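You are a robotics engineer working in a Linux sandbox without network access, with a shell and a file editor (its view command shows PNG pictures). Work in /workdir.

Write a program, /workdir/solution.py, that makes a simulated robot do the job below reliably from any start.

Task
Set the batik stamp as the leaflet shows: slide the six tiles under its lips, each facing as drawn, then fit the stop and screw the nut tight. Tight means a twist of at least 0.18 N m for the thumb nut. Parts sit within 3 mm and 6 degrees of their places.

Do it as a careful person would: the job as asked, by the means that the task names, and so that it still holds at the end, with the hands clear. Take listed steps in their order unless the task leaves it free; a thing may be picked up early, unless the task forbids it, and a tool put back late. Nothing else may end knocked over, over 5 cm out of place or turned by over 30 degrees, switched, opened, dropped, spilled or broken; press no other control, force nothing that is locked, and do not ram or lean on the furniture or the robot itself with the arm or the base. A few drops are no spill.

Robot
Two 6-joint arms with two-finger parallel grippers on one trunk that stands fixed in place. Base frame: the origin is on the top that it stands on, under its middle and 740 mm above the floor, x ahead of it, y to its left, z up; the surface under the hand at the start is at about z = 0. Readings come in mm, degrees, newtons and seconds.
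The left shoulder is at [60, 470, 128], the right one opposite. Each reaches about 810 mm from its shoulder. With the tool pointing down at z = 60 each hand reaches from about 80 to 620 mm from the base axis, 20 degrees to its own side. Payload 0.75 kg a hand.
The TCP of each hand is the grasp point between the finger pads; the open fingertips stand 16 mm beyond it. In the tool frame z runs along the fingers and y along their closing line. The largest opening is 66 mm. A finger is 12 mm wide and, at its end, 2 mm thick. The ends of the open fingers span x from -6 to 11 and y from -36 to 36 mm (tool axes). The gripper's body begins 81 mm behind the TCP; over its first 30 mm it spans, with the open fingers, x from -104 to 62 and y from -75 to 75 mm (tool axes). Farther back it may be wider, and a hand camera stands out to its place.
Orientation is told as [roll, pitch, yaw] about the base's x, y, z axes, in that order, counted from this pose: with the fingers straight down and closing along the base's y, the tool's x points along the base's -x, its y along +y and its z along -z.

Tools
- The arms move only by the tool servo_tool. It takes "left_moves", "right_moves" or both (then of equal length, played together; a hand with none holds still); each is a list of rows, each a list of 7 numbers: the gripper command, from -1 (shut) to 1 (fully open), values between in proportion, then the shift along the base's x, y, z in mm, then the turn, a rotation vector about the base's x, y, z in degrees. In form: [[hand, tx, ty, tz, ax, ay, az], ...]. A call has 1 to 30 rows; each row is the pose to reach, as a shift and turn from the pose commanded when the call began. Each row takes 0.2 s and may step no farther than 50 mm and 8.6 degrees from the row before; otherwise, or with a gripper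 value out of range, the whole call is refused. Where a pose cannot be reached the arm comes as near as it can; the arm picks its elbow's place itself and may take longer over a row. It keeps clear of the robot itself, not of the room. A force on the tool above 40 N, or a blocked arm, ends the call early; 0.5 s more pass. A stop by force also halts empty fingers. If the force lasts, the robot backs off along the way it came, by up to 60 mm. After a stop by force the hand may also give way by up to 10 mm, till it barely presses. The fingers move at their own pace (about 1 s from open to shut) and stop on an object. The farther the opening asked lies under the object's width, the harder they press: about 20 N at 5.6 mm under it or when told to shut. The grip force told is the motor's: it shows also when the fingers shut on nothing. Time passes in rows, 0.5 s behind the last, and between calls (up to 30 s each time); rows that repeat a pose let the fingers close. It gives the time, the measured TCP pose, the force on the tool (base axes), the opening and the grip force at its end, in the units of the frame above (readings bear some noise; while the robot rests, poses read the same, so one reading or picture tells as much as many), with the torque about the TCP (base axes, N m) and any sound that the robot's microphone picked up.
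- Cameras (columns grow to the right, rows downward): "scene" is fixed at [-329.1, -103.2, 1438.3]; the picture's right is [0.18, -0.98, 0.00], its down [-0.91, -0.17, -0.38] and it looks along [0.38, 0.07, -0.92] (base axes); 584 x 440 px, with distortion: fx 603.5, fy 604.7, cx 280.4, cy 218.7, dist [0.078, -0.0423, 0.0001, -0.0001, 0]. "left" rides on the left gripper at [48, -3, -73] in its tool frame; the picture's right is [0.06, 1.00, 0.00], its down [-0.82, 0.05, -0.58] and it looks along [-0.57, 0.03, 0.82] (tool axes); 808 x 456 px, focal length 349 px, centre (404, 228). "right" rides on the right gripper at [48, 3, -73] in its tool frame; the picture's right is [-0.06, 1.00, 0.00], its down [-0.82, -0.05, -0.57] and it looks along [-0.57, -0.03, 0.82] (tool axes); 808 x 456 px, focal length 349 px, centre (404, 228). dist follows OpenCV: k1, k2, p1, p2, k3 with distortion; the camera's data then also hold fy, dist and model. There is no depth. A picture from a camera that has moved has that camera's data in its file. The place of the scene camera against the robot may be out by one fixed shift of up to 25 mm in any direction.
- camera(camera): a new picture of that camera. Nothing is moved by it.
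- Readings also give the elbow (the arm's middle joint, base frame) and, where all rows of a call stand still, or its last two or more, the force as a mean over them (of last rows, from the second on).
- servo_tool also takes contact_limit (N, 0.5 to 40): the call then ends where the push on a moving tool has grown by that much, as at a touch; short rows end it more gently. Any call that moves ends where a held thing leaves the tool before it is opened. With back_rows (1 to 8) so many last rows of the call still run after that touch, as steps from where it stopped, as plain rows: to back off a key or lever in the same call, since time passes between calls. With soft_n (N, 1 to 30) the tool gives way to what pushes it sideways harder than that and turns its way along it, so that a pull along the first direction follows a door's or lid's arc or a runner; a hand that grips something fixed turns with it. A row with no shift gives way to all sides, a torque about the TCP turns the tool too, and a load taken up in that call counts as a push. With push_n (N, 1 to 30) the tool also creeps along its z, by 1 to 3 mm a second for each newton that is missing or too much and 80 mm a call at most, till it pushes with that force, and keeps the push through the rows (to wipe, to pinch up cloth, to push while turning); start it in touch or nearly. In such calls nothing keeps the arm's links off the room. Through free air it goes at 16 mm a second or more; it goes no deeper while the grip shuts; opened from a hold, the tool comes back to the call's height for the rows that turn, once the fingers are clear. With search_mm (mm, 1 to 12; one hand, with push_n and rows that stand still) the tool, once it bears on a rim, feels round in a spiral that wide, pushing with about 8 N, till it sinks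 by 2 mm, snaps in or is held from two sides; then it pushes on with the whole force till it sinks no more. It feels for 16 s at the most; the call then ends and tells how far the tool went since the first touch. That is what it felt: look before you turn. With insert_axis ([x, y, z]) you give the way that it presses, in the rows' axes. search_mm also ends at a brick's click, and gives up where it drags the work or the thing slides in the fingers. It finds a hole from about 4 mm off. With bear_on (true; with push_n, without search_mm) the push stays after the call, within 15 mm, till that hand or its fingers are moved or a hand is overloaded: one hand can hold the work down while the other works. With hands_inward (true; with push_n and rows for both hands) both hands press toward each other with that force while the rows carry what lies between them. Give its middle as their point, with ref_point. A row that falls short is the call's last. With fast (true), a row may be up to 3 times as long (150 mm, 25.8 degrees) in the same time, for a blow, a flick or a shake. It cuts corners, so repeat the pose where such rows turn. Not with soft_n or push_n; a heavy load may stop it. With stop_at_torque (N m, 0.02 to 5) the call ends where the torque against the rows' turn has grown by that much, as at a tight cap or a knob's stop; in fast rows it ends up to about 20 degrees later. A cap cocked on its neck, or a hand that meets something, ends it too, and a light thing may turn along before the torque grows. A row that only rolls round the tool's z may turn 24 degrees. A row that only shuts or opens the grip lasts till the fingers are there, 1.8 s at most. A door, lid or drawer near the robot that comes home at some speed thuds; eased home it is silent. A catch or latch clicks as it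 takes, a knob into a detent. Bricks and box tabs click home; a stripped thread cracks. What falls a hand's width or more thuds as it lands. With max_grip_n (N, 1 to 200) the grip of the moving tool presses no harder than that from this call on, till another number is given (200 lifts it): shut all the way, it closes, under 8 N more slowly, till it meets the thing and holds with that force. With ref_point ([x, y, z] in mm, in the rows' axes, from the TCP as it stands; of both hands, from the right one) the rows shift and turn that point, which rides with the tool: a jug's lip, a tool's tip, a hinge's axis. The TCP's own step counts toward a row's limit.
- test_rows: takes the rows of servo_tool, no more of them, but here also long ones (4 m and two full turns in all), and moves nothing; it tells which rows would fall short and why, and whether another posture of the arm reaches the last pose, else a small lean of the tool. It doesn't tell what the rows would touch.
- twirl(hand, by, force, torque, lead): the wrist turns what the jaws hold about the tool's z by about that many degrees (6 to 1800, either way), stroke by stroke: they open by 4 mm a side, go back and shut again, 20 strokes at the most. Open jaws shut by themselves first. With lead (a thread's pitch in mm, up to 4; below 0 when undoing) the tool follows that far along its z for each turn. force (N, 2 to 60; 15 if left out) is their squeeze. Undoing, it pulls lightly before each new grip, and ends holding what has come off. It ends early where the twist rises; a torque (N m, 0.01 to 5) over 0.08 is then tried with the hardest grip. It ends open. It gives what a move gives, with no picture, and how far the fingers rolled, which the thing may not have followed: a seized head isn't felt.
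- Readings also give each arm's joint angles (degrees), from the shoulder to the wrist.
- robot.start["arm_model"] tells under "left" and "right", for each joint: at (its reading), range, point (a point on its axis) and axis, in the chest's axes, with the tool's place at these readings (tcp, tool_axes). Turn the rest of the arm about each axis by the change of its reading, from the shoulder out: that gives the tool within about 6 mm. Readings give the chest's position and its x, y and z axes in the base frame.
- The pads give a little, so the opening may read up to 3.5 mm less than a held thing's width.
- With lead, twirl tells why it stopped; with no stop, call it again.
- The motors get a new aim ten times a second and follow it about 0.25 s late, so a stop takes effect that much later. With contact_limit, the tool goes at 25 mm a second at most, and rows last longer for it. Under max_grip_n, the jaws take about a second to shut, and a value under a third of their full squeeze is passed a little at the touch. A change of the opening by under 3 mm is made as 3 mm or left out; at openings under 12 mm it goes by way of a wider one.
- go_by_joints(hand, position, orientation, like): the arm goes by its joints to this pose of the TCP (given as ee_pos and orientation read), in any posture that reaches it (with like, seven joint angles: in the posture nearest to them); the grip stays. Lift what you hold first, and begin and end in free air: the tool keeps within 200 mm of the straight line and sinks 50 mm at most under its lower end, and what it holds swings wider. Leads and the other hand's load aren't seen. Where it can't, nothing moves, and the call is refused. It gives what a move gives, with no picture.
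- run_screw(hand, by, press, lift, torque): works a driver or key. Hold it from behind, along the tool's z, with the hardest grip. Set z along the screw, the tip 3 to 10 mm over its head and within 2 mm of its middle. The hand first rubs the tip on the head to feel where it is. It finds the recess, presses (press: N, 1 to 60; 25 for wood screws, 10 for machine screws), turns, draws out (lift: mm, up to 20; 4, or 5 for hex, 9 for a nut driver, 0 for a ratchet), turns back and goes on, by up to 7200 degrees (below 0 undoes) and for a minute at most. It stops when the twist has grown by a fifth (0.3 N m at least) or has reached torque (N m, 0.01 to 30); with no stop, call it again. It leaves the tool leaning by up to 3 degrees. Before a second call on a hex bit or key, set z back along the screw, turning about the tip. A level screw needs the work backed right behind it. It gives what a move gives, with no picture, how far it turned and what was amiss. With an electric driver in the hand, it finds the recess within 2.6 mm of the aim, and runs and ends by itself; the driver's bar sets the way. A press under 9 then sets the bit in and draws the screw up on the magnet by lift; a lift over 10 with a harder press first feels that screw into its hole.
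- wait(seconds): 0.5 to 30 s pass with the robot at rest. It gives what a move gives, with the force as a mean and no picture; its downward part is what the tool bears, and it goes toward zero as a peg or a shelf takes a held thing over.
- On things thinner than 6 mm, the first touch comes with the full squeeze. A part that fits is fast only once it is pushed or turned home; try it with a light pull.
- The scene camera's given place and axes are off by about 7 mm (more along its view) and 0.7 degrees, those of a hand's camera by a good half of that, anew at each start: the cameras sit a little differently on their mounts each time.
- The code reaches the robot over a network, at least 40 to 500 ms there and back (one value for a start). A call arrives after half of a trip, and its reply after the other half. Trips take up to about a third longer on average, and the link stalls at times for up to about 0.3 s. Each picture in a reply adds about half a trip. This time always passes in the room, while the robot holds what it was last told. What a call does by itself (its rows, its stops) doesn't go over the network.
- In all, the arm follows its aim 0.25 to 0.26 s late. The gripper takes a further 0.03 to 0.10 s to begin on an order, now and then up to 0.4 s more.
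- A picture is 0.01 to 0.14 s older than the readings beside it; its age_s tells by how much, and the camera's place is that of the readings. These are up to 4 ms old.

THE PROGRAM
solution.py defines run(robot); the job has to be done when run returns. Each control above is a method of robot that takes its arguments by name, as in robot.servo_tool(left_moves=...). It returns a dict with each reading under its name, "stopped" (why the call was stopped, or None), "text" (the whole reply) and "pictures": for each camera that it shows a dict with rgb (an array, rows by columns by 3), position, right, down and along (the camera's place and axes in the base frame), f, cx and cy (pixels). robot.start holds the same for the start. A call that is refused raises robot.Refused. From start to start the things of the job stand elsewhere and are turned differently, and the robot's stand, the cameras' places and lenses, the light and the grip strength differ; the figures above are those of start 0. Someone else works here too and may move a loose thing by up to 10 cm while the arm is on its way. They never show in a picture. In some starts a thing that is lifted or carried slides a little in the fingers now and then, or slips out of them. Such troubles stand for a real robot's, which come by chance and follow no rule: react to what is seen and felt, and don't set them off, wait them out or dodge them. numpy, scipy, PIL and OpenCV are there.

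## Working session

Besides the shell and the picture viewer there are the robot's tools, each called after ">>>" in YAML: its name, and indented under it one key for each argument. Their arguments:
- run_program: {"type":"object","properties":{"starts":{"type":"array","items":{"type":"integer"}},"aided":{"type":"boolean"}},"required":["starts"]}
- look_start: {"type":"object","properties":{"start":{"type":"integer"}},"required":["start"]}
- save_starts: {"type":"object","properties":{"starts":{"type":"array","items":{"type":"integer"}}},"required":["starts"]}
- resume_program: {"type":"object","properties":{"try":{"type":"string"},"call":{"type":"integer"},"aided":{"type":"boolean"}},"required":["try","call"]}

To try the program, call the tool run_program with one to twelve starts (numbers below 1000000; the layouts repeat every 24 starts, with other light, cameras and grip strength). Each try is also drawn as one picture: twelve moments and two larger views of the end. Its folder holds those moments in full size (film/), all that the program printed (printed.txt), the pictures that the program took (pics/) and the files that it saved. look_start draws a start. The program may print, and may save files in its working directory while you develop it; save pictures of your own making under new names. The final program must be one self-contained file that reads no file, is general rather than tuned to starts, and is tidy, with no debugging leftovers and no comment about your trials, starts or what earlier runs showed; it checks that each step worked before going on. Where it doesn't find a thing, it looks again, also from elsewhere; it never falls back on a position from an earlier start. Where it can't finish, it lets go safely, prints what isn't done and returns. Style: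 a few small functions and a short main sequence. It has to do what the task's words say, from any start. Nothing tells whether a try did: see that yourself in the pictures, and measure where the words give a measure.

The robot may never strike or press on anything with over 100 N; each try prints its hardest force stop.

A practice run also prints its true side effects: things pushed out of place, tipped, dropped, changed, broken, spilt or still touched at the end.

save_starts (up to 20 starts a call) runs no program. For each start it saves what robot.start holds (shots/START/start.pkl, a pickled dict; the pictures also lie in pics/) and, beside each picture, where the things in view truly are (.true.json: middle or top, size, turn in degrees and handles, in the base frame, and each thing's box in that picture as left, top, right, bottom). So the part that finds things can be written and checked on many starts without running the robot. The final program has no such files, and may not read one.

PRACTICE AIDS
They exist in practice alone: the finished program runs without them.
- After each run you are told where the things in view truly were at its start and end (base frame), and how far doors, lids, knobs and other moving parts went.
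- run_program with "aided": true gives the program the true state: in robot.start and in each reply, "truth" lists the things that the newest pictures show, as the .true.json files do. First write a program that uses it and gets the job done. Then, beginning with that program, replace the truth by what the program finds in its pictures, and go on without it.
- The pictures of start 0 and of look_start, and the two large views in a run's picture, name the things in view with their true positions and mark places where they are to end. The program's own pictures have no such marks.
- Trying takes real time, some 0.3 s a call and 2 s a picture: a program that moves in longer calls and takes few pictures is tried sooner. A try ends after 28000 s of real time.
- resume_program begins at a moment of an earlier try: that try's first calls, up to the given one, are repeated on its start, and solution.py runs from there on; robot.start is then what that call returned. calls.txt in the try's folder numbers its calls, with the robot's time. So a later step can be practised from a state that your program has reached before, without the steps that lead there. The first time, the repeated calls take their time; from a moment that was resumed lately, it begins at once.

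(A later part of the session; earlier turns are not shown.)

```bash
cd /workdir; ls -la . src runs; cat src/a_geom.py
```

```text
.:
total 1372
drwxr-xr-x  8 agent agent    4096 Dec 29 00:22 .
drwxr-xr-x 22 root  root     4096 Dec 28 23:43 ..
-rw-r--r--  1 agent agent    2302 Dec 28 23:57 ba.py
-rw-r--r--  1 agent agent    5722 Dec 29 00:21 cams.pkl
-rw-r--r--  1 agent agent     948 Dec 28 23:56 crop.py
-rw-r--r--  1 agent agent 1287486 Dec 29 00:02 fits.pkl
-rw-r--r--  1 agent agent    1215 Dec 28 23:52 kin.py
-rw-r--r--  1 agent agent    1263 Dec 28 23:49 leafs.py
-rw-r--r--  1 agent agent     699 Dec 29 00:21 lib.py
-rw-r--r--  1 agent agent     550 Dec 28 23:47 mont.py
-rw-r--r--  1 agent agent    2137 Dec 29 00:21 pfits.pkl
drwxr-xr-x  2 agent agent    4096 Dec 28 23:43 pics
drwxr-xr-x  7 agent agent    4096 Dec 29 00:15 runs
drwxr-xr-x 26 agent agent    4096 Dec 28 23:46 shots
-rw-r--r--  1 agent agent     625 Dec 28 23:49 show.py
-rw-r--r--  1 agent agent    2356 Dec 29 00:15 solution.py
drwxr-xr-x  2 agent agent    4096 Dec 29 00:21 src
drwxr-xr-x  3 agent agent    4096 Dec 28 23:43 start0
-rw-r--r--  1 agent agent    1729 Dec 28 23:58 t1.py
-rw-r--r--  1 agent agent     654 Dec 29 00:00 t2.py
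-rw-r--r--  1 agent agent    1126 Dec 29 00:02 t3.py
-rw-r--r--  1 agent agent    1038 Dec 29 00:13 t4.py
-rw-r--r--  1 agent agent    2192 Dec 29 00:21 t5.py
-rw-r--r--  1 agent agent    2467 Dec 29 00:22 t6.py
drwxr-xr-x  2 agent agent    4096 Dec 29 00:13 v
-rw-r--r--  1 agent agent    3906 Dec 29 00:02 vis.py
-rw-r--r--  1 agent agent    1271 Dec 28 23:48 xlib.py

runs:
total 28
drwxr-xr-x 7 agent agent 4096 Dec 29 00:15 .
drwxr-xr-x 8 agent agent 4096 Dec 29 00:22 ..
drwxr-xr-x 4 agent agent 4096 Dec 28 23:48 003_start3
drwxr-xr-x 4 agent agent 4096 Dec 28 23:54 004_start27
drwxr-xr-x 4 agent agent 4096 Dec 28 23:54 004_start3
drwxr-xr-x 4 agent agent 4096 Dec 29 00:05 005_start27
drwxr-xr-x 4 agent agent 4096 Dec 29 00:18 006_start3

src:
total 24
drwxr-xr-x 2 agent agent 4096 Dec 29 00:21 .
drwxr-xr-x 8 agent agent 4096 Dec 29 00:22 ..
-rw-r--r-- 1 agent agent 3637 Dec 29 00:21 a_geom.py
-rw-r--r-- 1 agent agent 3549 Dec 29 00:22 b_shapes.py
-rw-r--r-- 1 agent agent 6584 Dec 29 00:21 c_view.py
"""Sets the batik stamp: six tiles under the lips, then the stop, then the thumb nut.

The hand cameras measure the stamp, the fingers and each part by fitting their outlines. These
measurements also calibrate the arms. Lengths are in mm, poses are 4 x 4 matrices.
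"""
import itertools
from dataclasses import dataclass

import cv2
import numpy as np
from numpy.linalg import inv, norm
from scipy.spatial.transform import Rotation

# The leaflet's design from the closed end on: the tile and its turn against the stamp, whose
# x runs toward the stud. A fish looks along its own x, a shoot points along its own y.
DESIGN = [("shoot", 0), ("flower", 0), ("fish", 0), ("fish", 180), ("flower", 0), ("shoot", 180)]
FLOOR, RAIL_TOP, STUD_TOP = 67.0, 71.0, 87.0
END_WALL, ENTRY, STUD = -117.0, 83.0, 105.0
TILE, HOLE = 30.0, 12.5
SHOULDER = {"left": np.array([60.0, 470.0, 128.0]), "right": np.array([60.0, -470.0, 128.0])}
UPPER_ARM, CRANK, FOREARM, HAND, TIP = np.hypot(60, 300), np.arctan2(60, 300), 300.0, 199.8, 16.0
LIMITS = np.array([[-170, -100, 12, -170, 15, -172], [170, 68, 174, 170, 122, 172]])


class Failed(Exception):
    """A step did not work."""


# ---------------------------------------------------------------- poses and kinematics

def shift(x=0.0, y=0.0, z=0.0):
    pose = np.eye(4)
    pose[:3, 3] = x, y, z
    return pose


def turn(axis, degrees):
    pose = np.eye(4)
    i, j = {"x": (1, 2), "y": (2, 0), "z": (0, 1)}[axis]
    c, s = np.cos(np.radians(degrees)), np.sin(np.radians(degrees))
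    pose[i, i], pose[i, j], pose[j, i], pose[j, j] = c, -s, s, c
    return pose


def flat(x, y, yaw, z=0.0):
    return shift(x, y, z) @ turn("z", yaw)


def yaw_of(pose):
    return np.degrees(np.arctan2(pose[1, 0], pose[0, 0]))


def apply(pose, points):
    return np.asarray(points, float) @ pose[:3, :3].T + pose[:3, 3]


def as_pose(step):
    """The pose of a shift and a rotation vector in degrees."""
    pose = shift(*step[:3])
    pose[:3, :3] = cv2.Rodrigues(np.radians(step[3:]))[0]
    return pose


def as_step(pose):
    return np.r_[pose[:3, 3], Rotation.from_matrix(pose[:3, :3]).as_rotvec(degrees=True)]


DOWN = turn("y", 180)


def links(side, q):
    """The elbow's, the wrist's and the tool's pose at joint angles q."""
    upper = shift(*SHOULDER[side]) @ turn("z", q[0]) @ turn("y", q[1])
    elbow = upper @ shift(UPPER_ARM * np.sin(CRANK), 0, UPPER_ARM * np.cos(CRANK)) @ turn("y", q[2])
    wrist = elbow @ shift(z=FOREARM) @ turn("z", q[3]) @ turn("y", q[4])
    return elbow, wrist, wrist @ turn("z", q[5]) @ shift(z=HAND)


def forward(side, q):
    return links(side, q)[2]


def inverse(side, pose):
    """The joint angles, elbow up, that give a tool pose; NaN where it is out of reach."""
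    wrist = apply(pose, (0, 0, -HAND)) - SHOULDER[side]
    far = norm(wrist)
    if not 60 < far < UPPER_ARM + FOREARM:
        return np.full(6, np.nan)
    waist = np.arctan2(wrist[1], wrist[0])
    lift = np.arccos((UPPER_ARM**2 + far**2 - FOREARM**2) / (2 * UPPER_ARM * far))
    bend = np.arccos((UPPER_ARM**2 + FOREARM**2 - far**2) / (2 * UPPER_ARM * FOREARM))
    q = np.degrees([waist, np.arctan2(norm(wrist[:2]), wrist[2]) - lift - CRANK, np.pi - bend + CRANK])
    m = (turn("z", q[0]) @ turn("y", q[1] + q[2])).T @ pose
    return np.r_[q, np.degrees([np.arctan2(m[1, 2], m[0, 2]), np.arccos(np.clip(m[2, 2], -1, 1)),
                                np.arctan2(m[2, 1], -m[2, 0])])]


def slopes(function, x, step=1e-3):
    """The Jacobian of a function at x."""
    here = function(x)
    return np.array([function(x + step * unit) - here for unit in np.eye(len(x))]).T / step
```

```bash
cd /workdir; cat src/b_shapes.py src/c_view.py lib.py; cat solution.py
```

```text
# ---------------------------------------------------------------- outlines of the things

UP = np.array([0.0, 0.0, 1.0])
# Weights of red, green and blue that are larger on the thing than next to it.
BRASS, COPPER, BLACK = (0, 1, -1), (1, 0, -1), (-0.33, -0.33, -0.33)
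PAINT = {"shoot": (-1, 1, 0), "flower": (0, -1, 1), "fish": (-1, 0, 1), "stop": (1, -1, 0), "nut": BLACK}


class Shape:
    """Samples along edges. One shows where its own face looks at the camera and the other doesn't."""

    def __init__(self, rows, blockers=(), black=False):
        self.points, self.along, self.own, self.other, self.colour = np.array(rows, float).swapaxes(0, 1)
        self.blockers, self.black = blockers, black


def edge(a, b, colour, own=UP, other=None, pitch=1.5):
    """The samples from a to b, with the own face on their left."""
    a, b = np.array(a, float), np.array(b, float)
    length = norm(b - a)
    count = max(1, int(length / pitch))
    other = -np.asarray(own) if other is None else other
    return [(a + (b - a) * (i + 1) / (count + 1), (b - a) / length, own, other, colour) for i in range(count)]


def ring(corners, z, colour, pitch=1.5):
    """The rim of a level face whose corners run anticlockwise."""
    return [row for a, b in zip(corners, np.roll(corners, -1, 0))
            for row in edge((*a, z), (*b, z), colour, pitch=pitch)]


def prism(corners, low, high, colour, pitch=1.5):
    """The silhouette of an upright convex prism."""
    rows, after = [], np.roll(corners, -1, 0)
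    faces = [np.r_[b[1] - a[1], a[0] - b[0], 0] for a, b in zip(corners, after)]
    for i, (a, b) in enumerate(zip(corners, after)):
        for start, end, own, other in (((*a, high), (*b, high), UP, faces[i]), ((*a, low), (*b, low), faces[i], -UP),
                                       ((*a, high), (*a, low), faces[i], faces[i - 1])):
            rows += edge(start, end, colour, own, other, pitch) + edge(end, start, colour, other, own, pitch)
    return rows


def oblong(x, y, cut=0.0):
    corners = [(x, y - cut), (x - cut, y), (cut - x, y), (-x, y - cut)] if cut else [(x, y), (-x, y)]
    return corners + [(-a, -b) for a, b in corners]


def oval(x, a, b, yaw=0, count=14):
    angles = np.linspace(0, 2 * np.pi, count, endpoint=False)
    grow = 1 / np.cos(np.pi / count)
    return apply(turn("z", yaw), np.c_[x + grow * a * np.cos(angles), grow * b * np.sin(angles), 0 * angles])[:, :2]


def stamp_shape():
    rows = ring([(END_WALL, -25.85), (END_WALL, 25.85), (-125, 25.85), (-125, -25.85)], 75, BRASS, 2)
    rail = [(68, 21, 71), (125, 21, 71), (125, 25.85, 71), (68, 25.85, 71)]
    lip = [(-114, 15.3, 73.2), (60.1, 15.3, 73.2), (64.1, 16.5, 73.2), (64.1, 21, 73.2)]
    lines = [*zip(rail, rail[1:]), *zip(lip, lip[1:]), ((63, 25.85, 73.2), (-114, 25.85, 73.2))]
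    for a, b in lines:
        pitch = 0.7 if norm(np.subtract(a, b)) < 9 else 2.5
        rows += edge(a, b, BRASS, pitch=pitch)
        rows += edge(np.multiply(b, (1, -1, 1)), np.multiply(a, (1, -1, 1)), BRASS, pitch=pitch)
    return Shape(rows)


def motif(kind):
    """The raised copper design on a tile."""
    if kind == "shoot":
        rims = [[(0, 13.3), (-12.2, -12), (12.2, -12)], [(0, 1.8), (4.3, -7), (-4.3, -7)]]
    elif kind == "flower":
        rims = [oval(8.3, 4.7, 3.1, yaw, 10) for yaw in range(0, 360, 60)]
    else:
        body = np.roll(oval(3.5, 9.5, 6.8, count=20), 9, 0)[:-1]
        rims = [[*body, (-13, 8), (-10.5, 0), (-13, -8)]]
    return [row for rim in rims for row in ring(np.array(rim), 29, COPPER, 1.0)]


# ---------------------------------------------------------------- pictures

@dataclass
class Fit:
    """A thing's pose in the camera, how well its outline matched and the pose's information matrix."""
    pose: np.ndarray
    matched: int
    share: float
    info: np.ndarray


class View:
    """A picture, balanced so that the grey of the table is 150, with its camera's model."""

    def __init__(self, picture):
        rgb = picture["rgb"].astype(np.float32)
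        some = rgb[::5, ::5].reshape(-1, 3)
        top = some.max(1)
        pale = some[(top > 70) & (top < 253) & (some.min(1) > 0.7 * top)]
        grey = np.median(pale, 0) if len(pale) > 50 else np.full(3, 150.0)
        self.rgb = cv2.GaussianBlur(rgb * (150 / grey).astype(np.float32), (0, 0), 0.7)
        black = ((self.rgb.max(2) < 85) & (np.ptp(self.rgb, axis=2) < 16)).astype(np.uint8)
        self.black = cv2.morphologyEx(black, cv2.MORPH_OPEN, np.ones((5, 5), np.uint8))
        self.covered = cv2.dilate(self.black, np.ones((7, 7), np.uint8))
        self.focal = np.array([picture["f"], picture.get("fy", picture["f"])])
        self.centre = np.array([picture["cx"], picture["cy"]]) - 0.5
        self.k1, self.k2 = picture.get("dist", (0, 0))[:2]
        self.pose = shift(*picture["position"])
        axes = np.array([picture["right"], picture["down"], picture["along"]]).T
        self.pose[:3, :3] = Rotation.from_matrix(axes).as_matrix()

    def bulge(self, rays):
        square = np.minimum((rays**2).sum(-1, keepdims=True), 1.0)
        return 1 + self.k1 * square + self.k2 * square**2

    def pixels(self, points):
        """Where points, given in the camera's frame, are in the picture."""
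        rays = points[..., :2] / np.maximum(points[..., 2:], 1.0)
        return rays * self.bulge(rays) * self.focal + self.centre

    def on_level(self, pixels, z):
        """The points at height z that these pixels show."""
        rays = (np.asarray(pixels, float) - self.centre) / self.focal
        rays = rays / self.bulge(rays / self.bulge(rays))
        rays = np.concatenate([rays, np.ones_like(rays[..., :1])], -1) @ self.pose[:3, :3].T
        return self.pose[:3, 3] + rays * (z - self.pose[2, 3]) / np.minimum(rays[..., 2:], -1e-3)

    def lookup(self, image, pixels, outside=0):
        column, row = np.moveaxis(np.rint(pixels).astype(int), -1, 0)
        height, width = image.shape[:2]
        inside = (column > 2) & (column < width - 3) & (row > 2) & (row < height - 3)
        return np.where(inside, image[row * inside, column * inside], outside)

    def in_sight(self, shape, pose, blockers):
        """The samples of a shape's outline that the camera can see at this pose."""
        eye = inv(pose)[:3, 3] - shape.points
        seen = ((eye * shape.own).sum(1) > 0) & ((eye * shape.other).sum(1) < 0)
        points = apply(pose, shape.points)
        cover = self.covered * (not shape.black)
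        seen &= (points[:, 2] > 20) & (self.lookup(cover, self.pixels(points), 1) == 0)
        for box, half in [(pose @ box, half) for box, half in shape.blockers] + list(blockers):
            seen &= ~crosses(inv(box)[:3, 3], apply(inv(box), points), half)
        return np.flatnonzero(seen)

    def edges(self, shape, chosen, pose, reach):
        """For each chosen sample the best edge within reach pixels: its place, normal and validity."""
        here = self.pixels(apply(pose, shape.points[chosen]))
        along = self.pixels(apply(pose, shape.points[chosen] + 0.1 * shape.along[chosen])) - here
        along /= norm(along, axis=1, keepdims=True) + 1e-9
        out = np.c_[-along[:, 1], along[:, 0]]
        steps = np.arange(-reach - 1, reach + 1.01, 0.5)
        grid = here[:, None] + steps[None, :, None] * out[:, None]
        colours = sum(cv2.remap(self.rgb, (grid + k * along[:, None]).astype(np.float32), None,
                                cv2.INTER_LINEAR, borderMode=cv2.BORDER_REPLICATE) for k in (-1, 0, 1))
        profile = (colours * shape.colour[chosen, None]).sum(2) / 3
        drop, steps = profile[:, :-2] - profile[:, 2:], steps[1:-1]
        peaks = (drop[:, 1:-1] >= drop[:, :-2]) & (drop[:, 1:-1] > drop[:, 2:])
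        score = drop[:, 1:-1] * peaks * np.exp(-0.5 * (steps[1:-1] / reach) ** 2)
        best = score.argmax(1) + 1
        a, b, c = (drop[np.arange(len(best)), best + k] for k in (-1, 0, 1))
        found = here + out * (steps[best] + 0.25 * (a - c) / np.minimum(a - 2 * b + c, -1e-6))[:, None]
        return found, out, score.max(1) > 3.5

    def fit(self, shape, guess, spread, reaches=(10, 6, 4, 3, 2, 2), blockers=()):
        """Fits a shape's outline from a guess that is good to spread (mm and degrees, own axes)."""
        pose, prior = guess, np.diag(1 / np.square(np.asarray(spread, float)))
        for reach in reaches:
            chosen = self.in_sight(shape, pose, blockers)
            if len(chosen) < 8:
                return Fit(guess, 0, 0.0, np.zeros((6, 6)))
            found, out, valid = self.edges(shape, chosen, pose, reach)
            points, found, out = shape.points[chosen][valid], found[valid], out[valid]
            for _ in range(3):
                seen = apply(pose, points)
                miss = ((found - self.pixels(seen)) * out).sum(1)
                depth = np.maximum(seen[:, 2:], 1.0)
                pull = np.c_[out, -(out * seen[:, :2]).sum(1)[:, None] / depth] * self.focal[0] / depth
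                pull = pull @ pose[:3, :3]
                slope = np.c_[pull, np.radians(np.cross(points, pull))]
                weight = (2.0 / reach / (1 + (4 * miss / reach) ** 2)) ** 2
                info = slope.T @ (slope * weight[:, None])
                step = slope.T @ (weight * miss) - prior @ as_step(inv(guess) @ pose)
                pose = pose @ as_pose(np.linalg.solve(info + prior, step))
        matched = int((abs(miss) < 0.9).sum())
        return Fit(pose, matched, matched / len(chosen), info)

    def best_fit(self, shape, guesses, spread, reaches=(16, 10, 6, 4, 3, 2, 2), blockers=()):
        fits = [self.fit(shape, guess, spread, reaches, blockers) for guess in guesses]
        return max(fits, key=lambda fit: fit.matched * fit.share)


def crosses(eye, points, half):
    """Which sight lines from the eye to the points pass through a box about the origin."""
    way = points - eye
    way = np.where(abs(way) < 1e-6, 1e-6, way)
    a, b = (-np.asarray(half) - eye) / way, (np.asarray(half) - eye) / way
    enter, leave = np.minimum(a, b).max(-1), np.maximum(a, b).min(-1)
    return (enter < leave) & (enter < 1) & (leave > 0)

import glob,pickle,json
exec(''.join(open(f).read() for f in sorted(glob.glob('/workdir/src/[a-y]_*.py'))))
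np.set_printoptions(precision=2,suppress=True,linewidth=200,sign=' ',floatmode='fixed')
def rd(r,h):
    T=shift(*r[h+'_ee_pos']); T[:3,:3]=Rotation.from_euler('xyz',r[h+'_orientation'],degrees=True).as_matrix(); return T@DOWN
def draw(v,shape,M,im=None,sc=1,col=(0,255,0),blockers=()):
    if im is None: im=cv2.resize(np.clip(v.rgb[...,::-1],0,255).astype('u1'),None,fx=sc,fy=sc,interpolation=cv2.INTER_CUBIC)
    for u in v.pixels(apply(M,shape.points[v.in_sight(shape,M,blockers)])): cv2.circle(im,tuple(np.rint((u+.5)*sc-.5).astype(int).tolist()),1 if sc>1 else 0,col,-1)
    return im
import numpy as np
from scipy.spatial.transform import Rotation as Rot
R0=np.diag([-1.,1.,-1.])
def rx(a): c,s=np.cos(a),np.sin(a); return np.array([[1,0,0],[0,c,-s],[0,s,c]])
def ry(a): c,s=np.cos(a),np.sin(a); return np.array([[c,0,s],[0,1,0],[-s,0,c]])
def rz(a): c,s=np.cos(a),np.sin(a); return np.array([[c,-s,0],[s,c,0],[0,0,1]])
def T_(R,p): T=np.eye(4); T[:3,:3]=R; T[:3,3]=p; return T
def mk(p,o): return T_(Rot.from_euler('xyz',o,degrees=True).as_matrix()@R0,p)
def rd(r,h): return mk(r[h+'_ee_pos'],r[h+'_orientation'])
SH={'left':np.array([60,470,128.]),'right':np.array([60,-470,128.])}
L1=np.hypot(60,300);A1=np.arctan2(60,300);L2=300.;L3=199.8
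def fk(h,q):
    q=np.radians(q); B=rz(q[0])
    e=SH[h]+B@ry(q[1]+A1)@[0,0,L1]; F=B@ry(q[1]+q[2]); w=e+F@[0,0,L2]
    R=F@rz(q[3])@ry(q[4])@rz(q[5])
    return T_(R,w+R[:,2]*L3)
def ik(h,T):
    w=T[:3,3]-T[:3,2]*L3-SH[h]; q0=np.arctan2(w[1],w[0]); r=np.hypot(w[0],w[1]); d=np.linalg.norm(w)
    q1=np.arctan2(r,w[2])-np.arccos((L1**2+d*d-L2**2)/(2*L1*d))-A1
    q2=np.pi-np.arccos((L1**2+L2**2-d*d)/(2*L1*L2))+A1
    M=(rz(q0)@ry(q1+q2)).T@T[:3,:3]
    return np.degrees([q0,q1,q2,np.arctan2(M[1,2],M[0,2]),np.arccos(M[2,2]),np.arctan2(M[2,1],-M[2,0])])
import pickle
def run(robot):
    h='right'; log=[]
    S={'cmd':rd(robot.start,h)}
    def path(Ts,tag):
        C=S['cmd']
        rows=[[1,*map(float,T[:3,3]-C[:3,3]),*map(float,Rot.from_matrix(T[:3,:3]@C[:3,:3].T).as_rotvec(degrees=True))] for T in Ts]
        r=robot.servo_tool(right_moves=rows); S['cmd']=Ts[-1]
        log.append(dict(tag=tag,cmd=Ts[-1],r=r))
    def go(q,n,tag,hold=0):
        q0=ik(h,S['cmd']); path([fk(h,q0+(q-q0)*min(1,(i+1)/n)) for i in range(n+hold)],tag)
    q=ik(h,mk([140,-30,150],[0,0,90])); go(ik(h,mk([200,-250,330],[0,0,45])),14,'a'); go(q,14,'a')
    for j in (0,1,2,4):
        e=np.eye(6)[j]; q=q+e*2; go(q,3,f'pre{j}')
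        for k in range(16): q=q+e*.06; go(q,1,f'small{j}')
        q=q-e*3; go(q,3,f'pre{j}')
        for k in range(8): q=q-e*.3; go(q,8,f'slow{j}')
        q=q+e*2.44; go(q,3,f'pre{j}')
    rng=np.random.default_rng(0)
    for k in range(12):
        q1=q+rng.normal(0,1,6); go(q1,2,'rand')
        amp=np.array([.4,1.5,1.2,.6,.8,.6])
        path([fk(h,q1+amp*a) for a in (1,1,-.8,-.8,.6,.6,-.45,-.45,.3,.3,-.15,-.15,0,0)],'dither')
    pickle.dump(log,open('log.pkl','wb'))
```

```bash
cd /workdir; ls v | head -100; cat t5.py t6.py; cat show.py crop.py mont.py; cat shots/3/pics/000_scene.true.json | head -60
```

```text
a.png
b.png
m0.png
m1.png
m2.png
m3.png
p0.png
p1.png
p10.png
p11.png
p12.png
p13.png
p14.png
p15.png
p16.png
p17.png
p18.png
p19.png
p2.png
p20.png
p21.png
p22.png
p23.png
p24.png
p25.png
p26.png
p27.png
p28.png
p29.png
p3.png
p30.png
p31.png
p32.png
p33.png
p34.png
p35.png
p36.png
p37.png
p38.png
p39.png
p4.png
p40.png
p41.png
p42.png
p43.png
p44.png
p45.png
p46.png
p47.png
p48.png
p49.png
p5.png
p50.png
p6.png
p7.png
p8.png
p9.png
q0.png
q1.png
q10.png
q11.png
q12.png
q13.png
q14.png
q15.png
q16.png
q17.png
q18.png
q19.png
q2.png
q20.png
q21.png
q22.png
q23.png
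q24.png
q25.png
q26.png
q27.png
q28.png
q29.png
q3.png
q30.png
q31.png
q32.png
q33.png
q34.png
q4.png
q5.png
q6.png
q7.png
q8.png
q9.png
s0.png
from lib import *
from scipy.optimize import least_squares
A=pickle.load(open('runs/005_start27/log.pkl','rb')); V=[View(a['pic']) for a in A]
S=flat(140,100,-90); SS=stamp_shape(); sp=(20,20,20,5,5,5)
cal={}
for h,idx in (('right',(17,19,20,21,22)),('left',(23,24,25,26,27,33))):
    obs=[]
    for i in idx:
        v=V[i]; f=v.best_fit(SS,[inv(v.pose)@S@shift(a,b) for a in(-20,0,20) for b in(-20,-10,0,10,20)],sp); print(i,f.matched,round(f.share,2))
        T=rd(A[i]['r'],h); obs.append((inverse(h,T),inv(T)@v.pose,f))
    def cam(x,q,m): return forward(h,q+x[:6])@as_pose(x[6:])@m
    def res(x): return np.concatenate([np.linalg.cholesky(inv(inv(f.info+1e-6*np.eye(6))+np.diag([.3]*3+[.1]*3)**2)).T@as_step(inv(f.pose)@inv(cam(x,q,m))@S) for q,m,f in obs if f.share>.7]+[x/[2,2,2,2,2,3,5,5,5,.4,.4,.4]])
    r=least_squares(res,np.zeros(12)); print(h,r.x,r.cost); cal[h]=r.x
    for a,v in zip(A,V):
        if a['h']==h: T=rd(a['r'],h); v.true=cam(r.x,inverse(h,T),inv(T)@v.pose)
pickle.dump([v.true for v in V],open('cams.pkl','wb'))
things={'fish':(flat(104,-112,42),(6,7,10,11)),'flower':(flat(279,-211,9),(13,14,15)),'shoot':(flat(225,336,15),(29,30,31)),'stop':(flat(257,39,-62),(17,18))}
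out=[];fits={}
for k,(T,idx) in things.items():
    sh=Shape(prism(oblong(14.7,14.7),3,26,PAINT[k]) if k!='stop' else prism(oblong(29,20),0,10,PAINT[k]))
    for i in idx:
        v=V[i]; f=v.fit(sh,inv(v.true)@T,(5,5,2,.3,.3,3),reaches=(16,10,6,4,3,2,2)); print(k,i,f.matched,round(f.share,2),as_step(inv(T)@v.true@f.pose)); fits[k,i]=f.pose
        if i in(11,14,30,18):
            R=17 if k!='stop' else 34
            u,w=np.meshgrid(np.linspace(-R,R,510),np.linspace(R,-R,510)); m=v.pixels(apply(f.pose,np.stack([u,w,0*u+(29 if k!='stop' else 10)],-1))).astype('f4')
            im=cv2.remap(A[i]['pic']['rgb'][...,::-1].copy(),m,None,cv2.INTER_CUBIC)
            for x in range(-30,31,5): X=int((x+R)/R*255); cv2.line(im,(X,0),(X,510),(255,255,255)); cv2.line(im,(0,X),(510,X),(255,255,255)); cv2.putText(im,str(x),(X,12),0,.4,(0,255,255))
            out.append(im)
pickle.dump(fits,open('pfits.pkl','wb'))
cv2.imwrite('v/a.png',np.vstack([np.hstack(out[:2]),np.hstack(out[2:])]))
from lib import *
from scipy.optimize import least_squares
A=pickle.load(open('runs/005_start27/log.pkl','rb')); cams=pickle.load(open('cams.pkl','rb')); pf=pickle.load(open('pfits.pkl','rb'))
B=[dict(a,h='right') for a in pickle.load(open('runs/004_start27/log.pkl','rb')) if a['pic'] is not None]; F=pickle.load(open('fits.pkl','rb'))[27]
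S=flat(140,100,-90); SS=stamp_shape()
things={'stamp':S,'fish':flat(104,-112,42),'flower':flat(279,-211,9),'stop':flat(257,39,-62)}
names=list(things); obs=[]
def add(a,k,sh,M,sp):
    v=View(a['pic']); f=v.fit(sh,M,sp); 
    if f.share<.7: return
    c=v.in_sight(sh,f.pose,()); m,n,ok=v.edges(sh,c,f.pose,2); T=rd(a['r'],'right')
    obs.append((k,inverse('right',T),inv(T)@v.pose,sh.points[c][ok],m[ok],n[ok],sh.colour[c][ok]))
for i in [0,1]+list(range(32,45)): add(B[i],'stamp',SS,F[i]['M'],(5,5,5,2,2,2))
for i in (17,19,20,21,22): add(A[i],'stamp',SS,inv(cams[i])@S,(5,5,5,2,2,2))
for (k,i),M in pf.items():
    if k=='shoot': continue
    add(A[i],k,Shape(prism(oblong(14.7,14.7),3,26,PAINT[k])+motif(k) if k!='stop' else prism(oblong(29,20),0,10,PAINT[k])),M,(5,5,5,.3,.3,3))
print([o[0] for o in obs])
ex='f k1 bias bias_m stampz stampscale body top motif stopx stopy L1 L2'.split()
def res(x,free):
    e=dict(zip(ex,x[21:]*free)); o=[]
    for k,q,m,P,u,n,col in obs:
        j=names.index(k); T=things[k]@(flat(*x[9+3*j:12+3*j]) if j else shift(z=e['stampz'])); P=P.copy(); mot=P[:,2]>28
        if k=='stamp': P[:,:2]*=1+e['stampscale']/100; mot[:]=False
        elif k=='stop': P[:,0]*=1+e['stopx']/29; P[:,1]*=1+e['stopy']/20
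        else: P[~mot,:2]*=1+e['body']/14.7; P[~mot,2]+=e['top']*(P[~mot,2]-3)/23; P[mot,:2]*=1+e['motif']/100
        el,wr,tl=links('right',q+x[:6]); C=shift(*(el[:3,2]*e['L2']+(el[:3,3]-SHOULDER['right'])/306*e['L1']))@tl@as_pose(x[6:12])@m
        Q=apply(inv(C)@T,P); r=Q[:,:2]/Q[:,2:]; r=r*(1+e['k1']/100*(r**2).sum(1,keepdims=True))
        o.append(((u-(r*349.4*(1+e['f']/100)+[403.5,227.5]))*n).sum(1)-np.where(mot,e['bias_m'],e['bias']))
    return np.concatenate(o+[x[:12]/[2,2,2,2,2,3,5,5,5,.4,.4,.4],x[12:]*.1])
for fr in ([],['f'],['stampscale','stampz'],['L1','L2','stampz'],ex):
    free=np.array([n in fr or n in 'bias bias_m body top motif stopx stopy'.split() for n in ex])
    r=least_squares(res,np.zeros(21+len(ex)),args=(free,),loss='soft_l1',f_scale=.5)
    print(round(r.cost),r.x[:12],{n:round(float(a),2) for n,a,b in zip(ex,r.x[21:],free) if b},r.x[12:21])
import sys,cv2,numpy as np
# show.py out cols scale files...
out,cols,sc=sys.argv[1],int(sys.argv[2]),float(sys.argv[3])
ims=[]
for f in sys.argv[4:]:
    im=cv2.imread(f); im=cv2.resize(im,None,fx=sc,fy=sc,interpolation=cv2.INTER_AREA if sc<1 else cv2.INTER_CUBIC)
    cv2.putText(im,f.split('/')[-1][:-4],(5,18),0,0.55,(0,0,255),2); ims.append(im)
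H=max(i.shape[0] for i in ims);W=max(i.shape[1] for i in ims)
ims=[np.pad(i,((0,H-i.shape[0]),(0,W-i.shape[1]),(0,0))) for i in ims]
while len(ims)%cols: ims.append(np.zeros_like(ims[0]))
cv2.imwrite(out,np.vstack([np.hstack(ims[k:k+cols]) for k in range(0,len(ims),cols)]))
import sys,cv2,numpy as np
# crop.py out cols scale  file:x0,y0,w,h ...
out,cols,sc=sys.argv[1],int(sys.argv[2]),float(sys.argv[3]); ims=[]
for a in sys.argv[4:]:
    f,b=a.split(':'); x,y,w,h=map(int,b.split(','))
    im=cv2.imread(f)[y:y+h,x:x+w]; im=cv2.resize(im,None,fx=sc,fy=sc,interpolation=cv2.INTER_CUBIC)
    im=(255*(im/255.)**0.8).astype('u1')
    for u in range((x+19)//20*20,x+w,20): X=int((u-x+.5)*sc); cv2.line(im,(X,0),(X,6),(0,0,255)); cv2.putText(im,str(u),(X-12,17),0,0.35,(0,0,255))
    for v in range((y+19)//20*20,y+h,20): Y=int((v-y+.5)*sc); cv2.line(im,(0,Y),(6,Y),(0,0,255)); cv2.putText(im,str(v),(8,Y+4),0,0.35,(0,0,255))
    ims.append(im)
H=max(i.shape[0] for i in ims);W=max(i.shape[1] for i in ims)
ims=[np.pad(i,((0,H-i.shape[0]+4),(0,W-i.shape[1]+4),(0,0))) for i in ims]
while len(ims)%cols: ims.append(np.zeros_like(ims[0]))
cv2.imwrite(out,np.vstack([np.hstack(ims[k:k+cols]) for k in range(0,len(ims),cols)]))
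import pickle,cv2,numpy as np
def load(i): return pickle.load(open(f'shots/{i}/start.pkl','rb'))
if __name__=='__main__':
  for k in range(4):
    ims=[load(i)['pictures']['scene']['rgb'][...,::-1].copy() for i in range(k*6,k*6+6)]
    for j,im in enumerate(ims): cv2.putText(im,str(k*6+j),(5,25),0,0.9,(0,0,255),2)
    cv2.imwrite(f'v/m{k}.png',np.vstack([np.hstack(ims[:3]),np.hstack(ims[3:])]))
  im=load(0)['pictures']['scene']['rgb'][...,::-1]
  cv2.imwrite('v/s0.png',cv2.resize(im[50:300,80:400],None,fx=5,fy=5,interpolation=cv2.INTER_CUBIC))
{"time_s": 0.0, "things": [{"name": "shoot tile", "centre": [225.0, 336.0, 15.0], "size": [30.0, 40.0, 29.0], "yaw": 15.0, "tilt": 0, "foot_top_z": [0.0, 29.0], "box": [98, 170, 119, 188]}, {"name": "flower tile", "centre": [279.0, -211.0, 15.0], "size": [30.0, 40.0, 29.0], "yaw": 9.0, "tilt": 0, "foot_top_z": [0.0, 29.0], "box": [331, 152, 350, 169]}, {"name": "fish tile", "centre": [53.0, 162.0, 15.0], "size": [30.0, 40.0, 29.0], "yaw": 156.0, "tilt": 0, "foot_top_z": [0.0, 29.0], "box": [168, 243, 189, 260]}, {"name": "fish tile", "centre": [104.0, -112.0, 15.0], "size": [30.0, 40.0, 29.0], "yaw": 42.0, "tilt": 0, "foot_top_z": [0.0, 29.0], "box": [289, 222, 310, 243]}, {"name": "flower tile", "centre": [98.0, 270.0, 15.0], "size": [30.0, 40.0, 29.0], "yaw": 20.0, "tilt": 0, "foot_top_z": [0.0, 29.0], "box": [122, 223, 143, 242]}, {"name": "shoot tile", "centre": [221.0, 209.0, 15.0], "size": [30.0, 40.0, 29.0], "yaw": 169.0, "tilt": 0, "foot_top_z": [0.0, 29.0], "box": [153, 172, 173, 191]}, {"name": "end stop", "centre": [257.0, 39.0, 5.0], "size": [58.0, 40.0, 10.0], "yaw": -62.0, "tilt": 0, "foot_top_z": [0.0, 10.0], "box": [221, 157, 250, 182]}, {"name": "thumb nut", "centre": [188.0, -98.0, 7.0], "size": [26.0, 26.0, 13.0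], "yaw": -30.0, "tilt": 0, "foot_top_z": [0.0, 13.0], "box": [288, 192, 299, 203]}, {"name": "leaflet", "centre": [421.0, 112.0, 133.0], "size": [420.0, 193.0, 265.0], "yaw": -94.0, "tilt": 0, "foot_top_z": [0.0, 265.0], "box": [86, 6, 300, 150]}, {"name": "stamp back", "centre": [140.0, 100.0, 49.0], "size": [250.0, 56.0, 75.0], "yaw": -90.0, "tilt": 0, "foot_top_z": [12.0, 87.0], "box": [144, 196, 262, 224]}]}
```

View /workdir/start0/pics/000_scene.png

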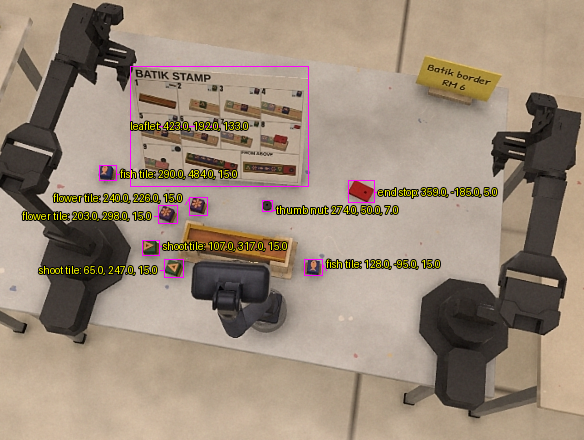

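```bash
cd /workdir; python show.py v/a.png 2 1 v/q8.png v/q11.png v/q18.png v/q21.png v/q2.png v/p50.png
```

```text
(no output)
```

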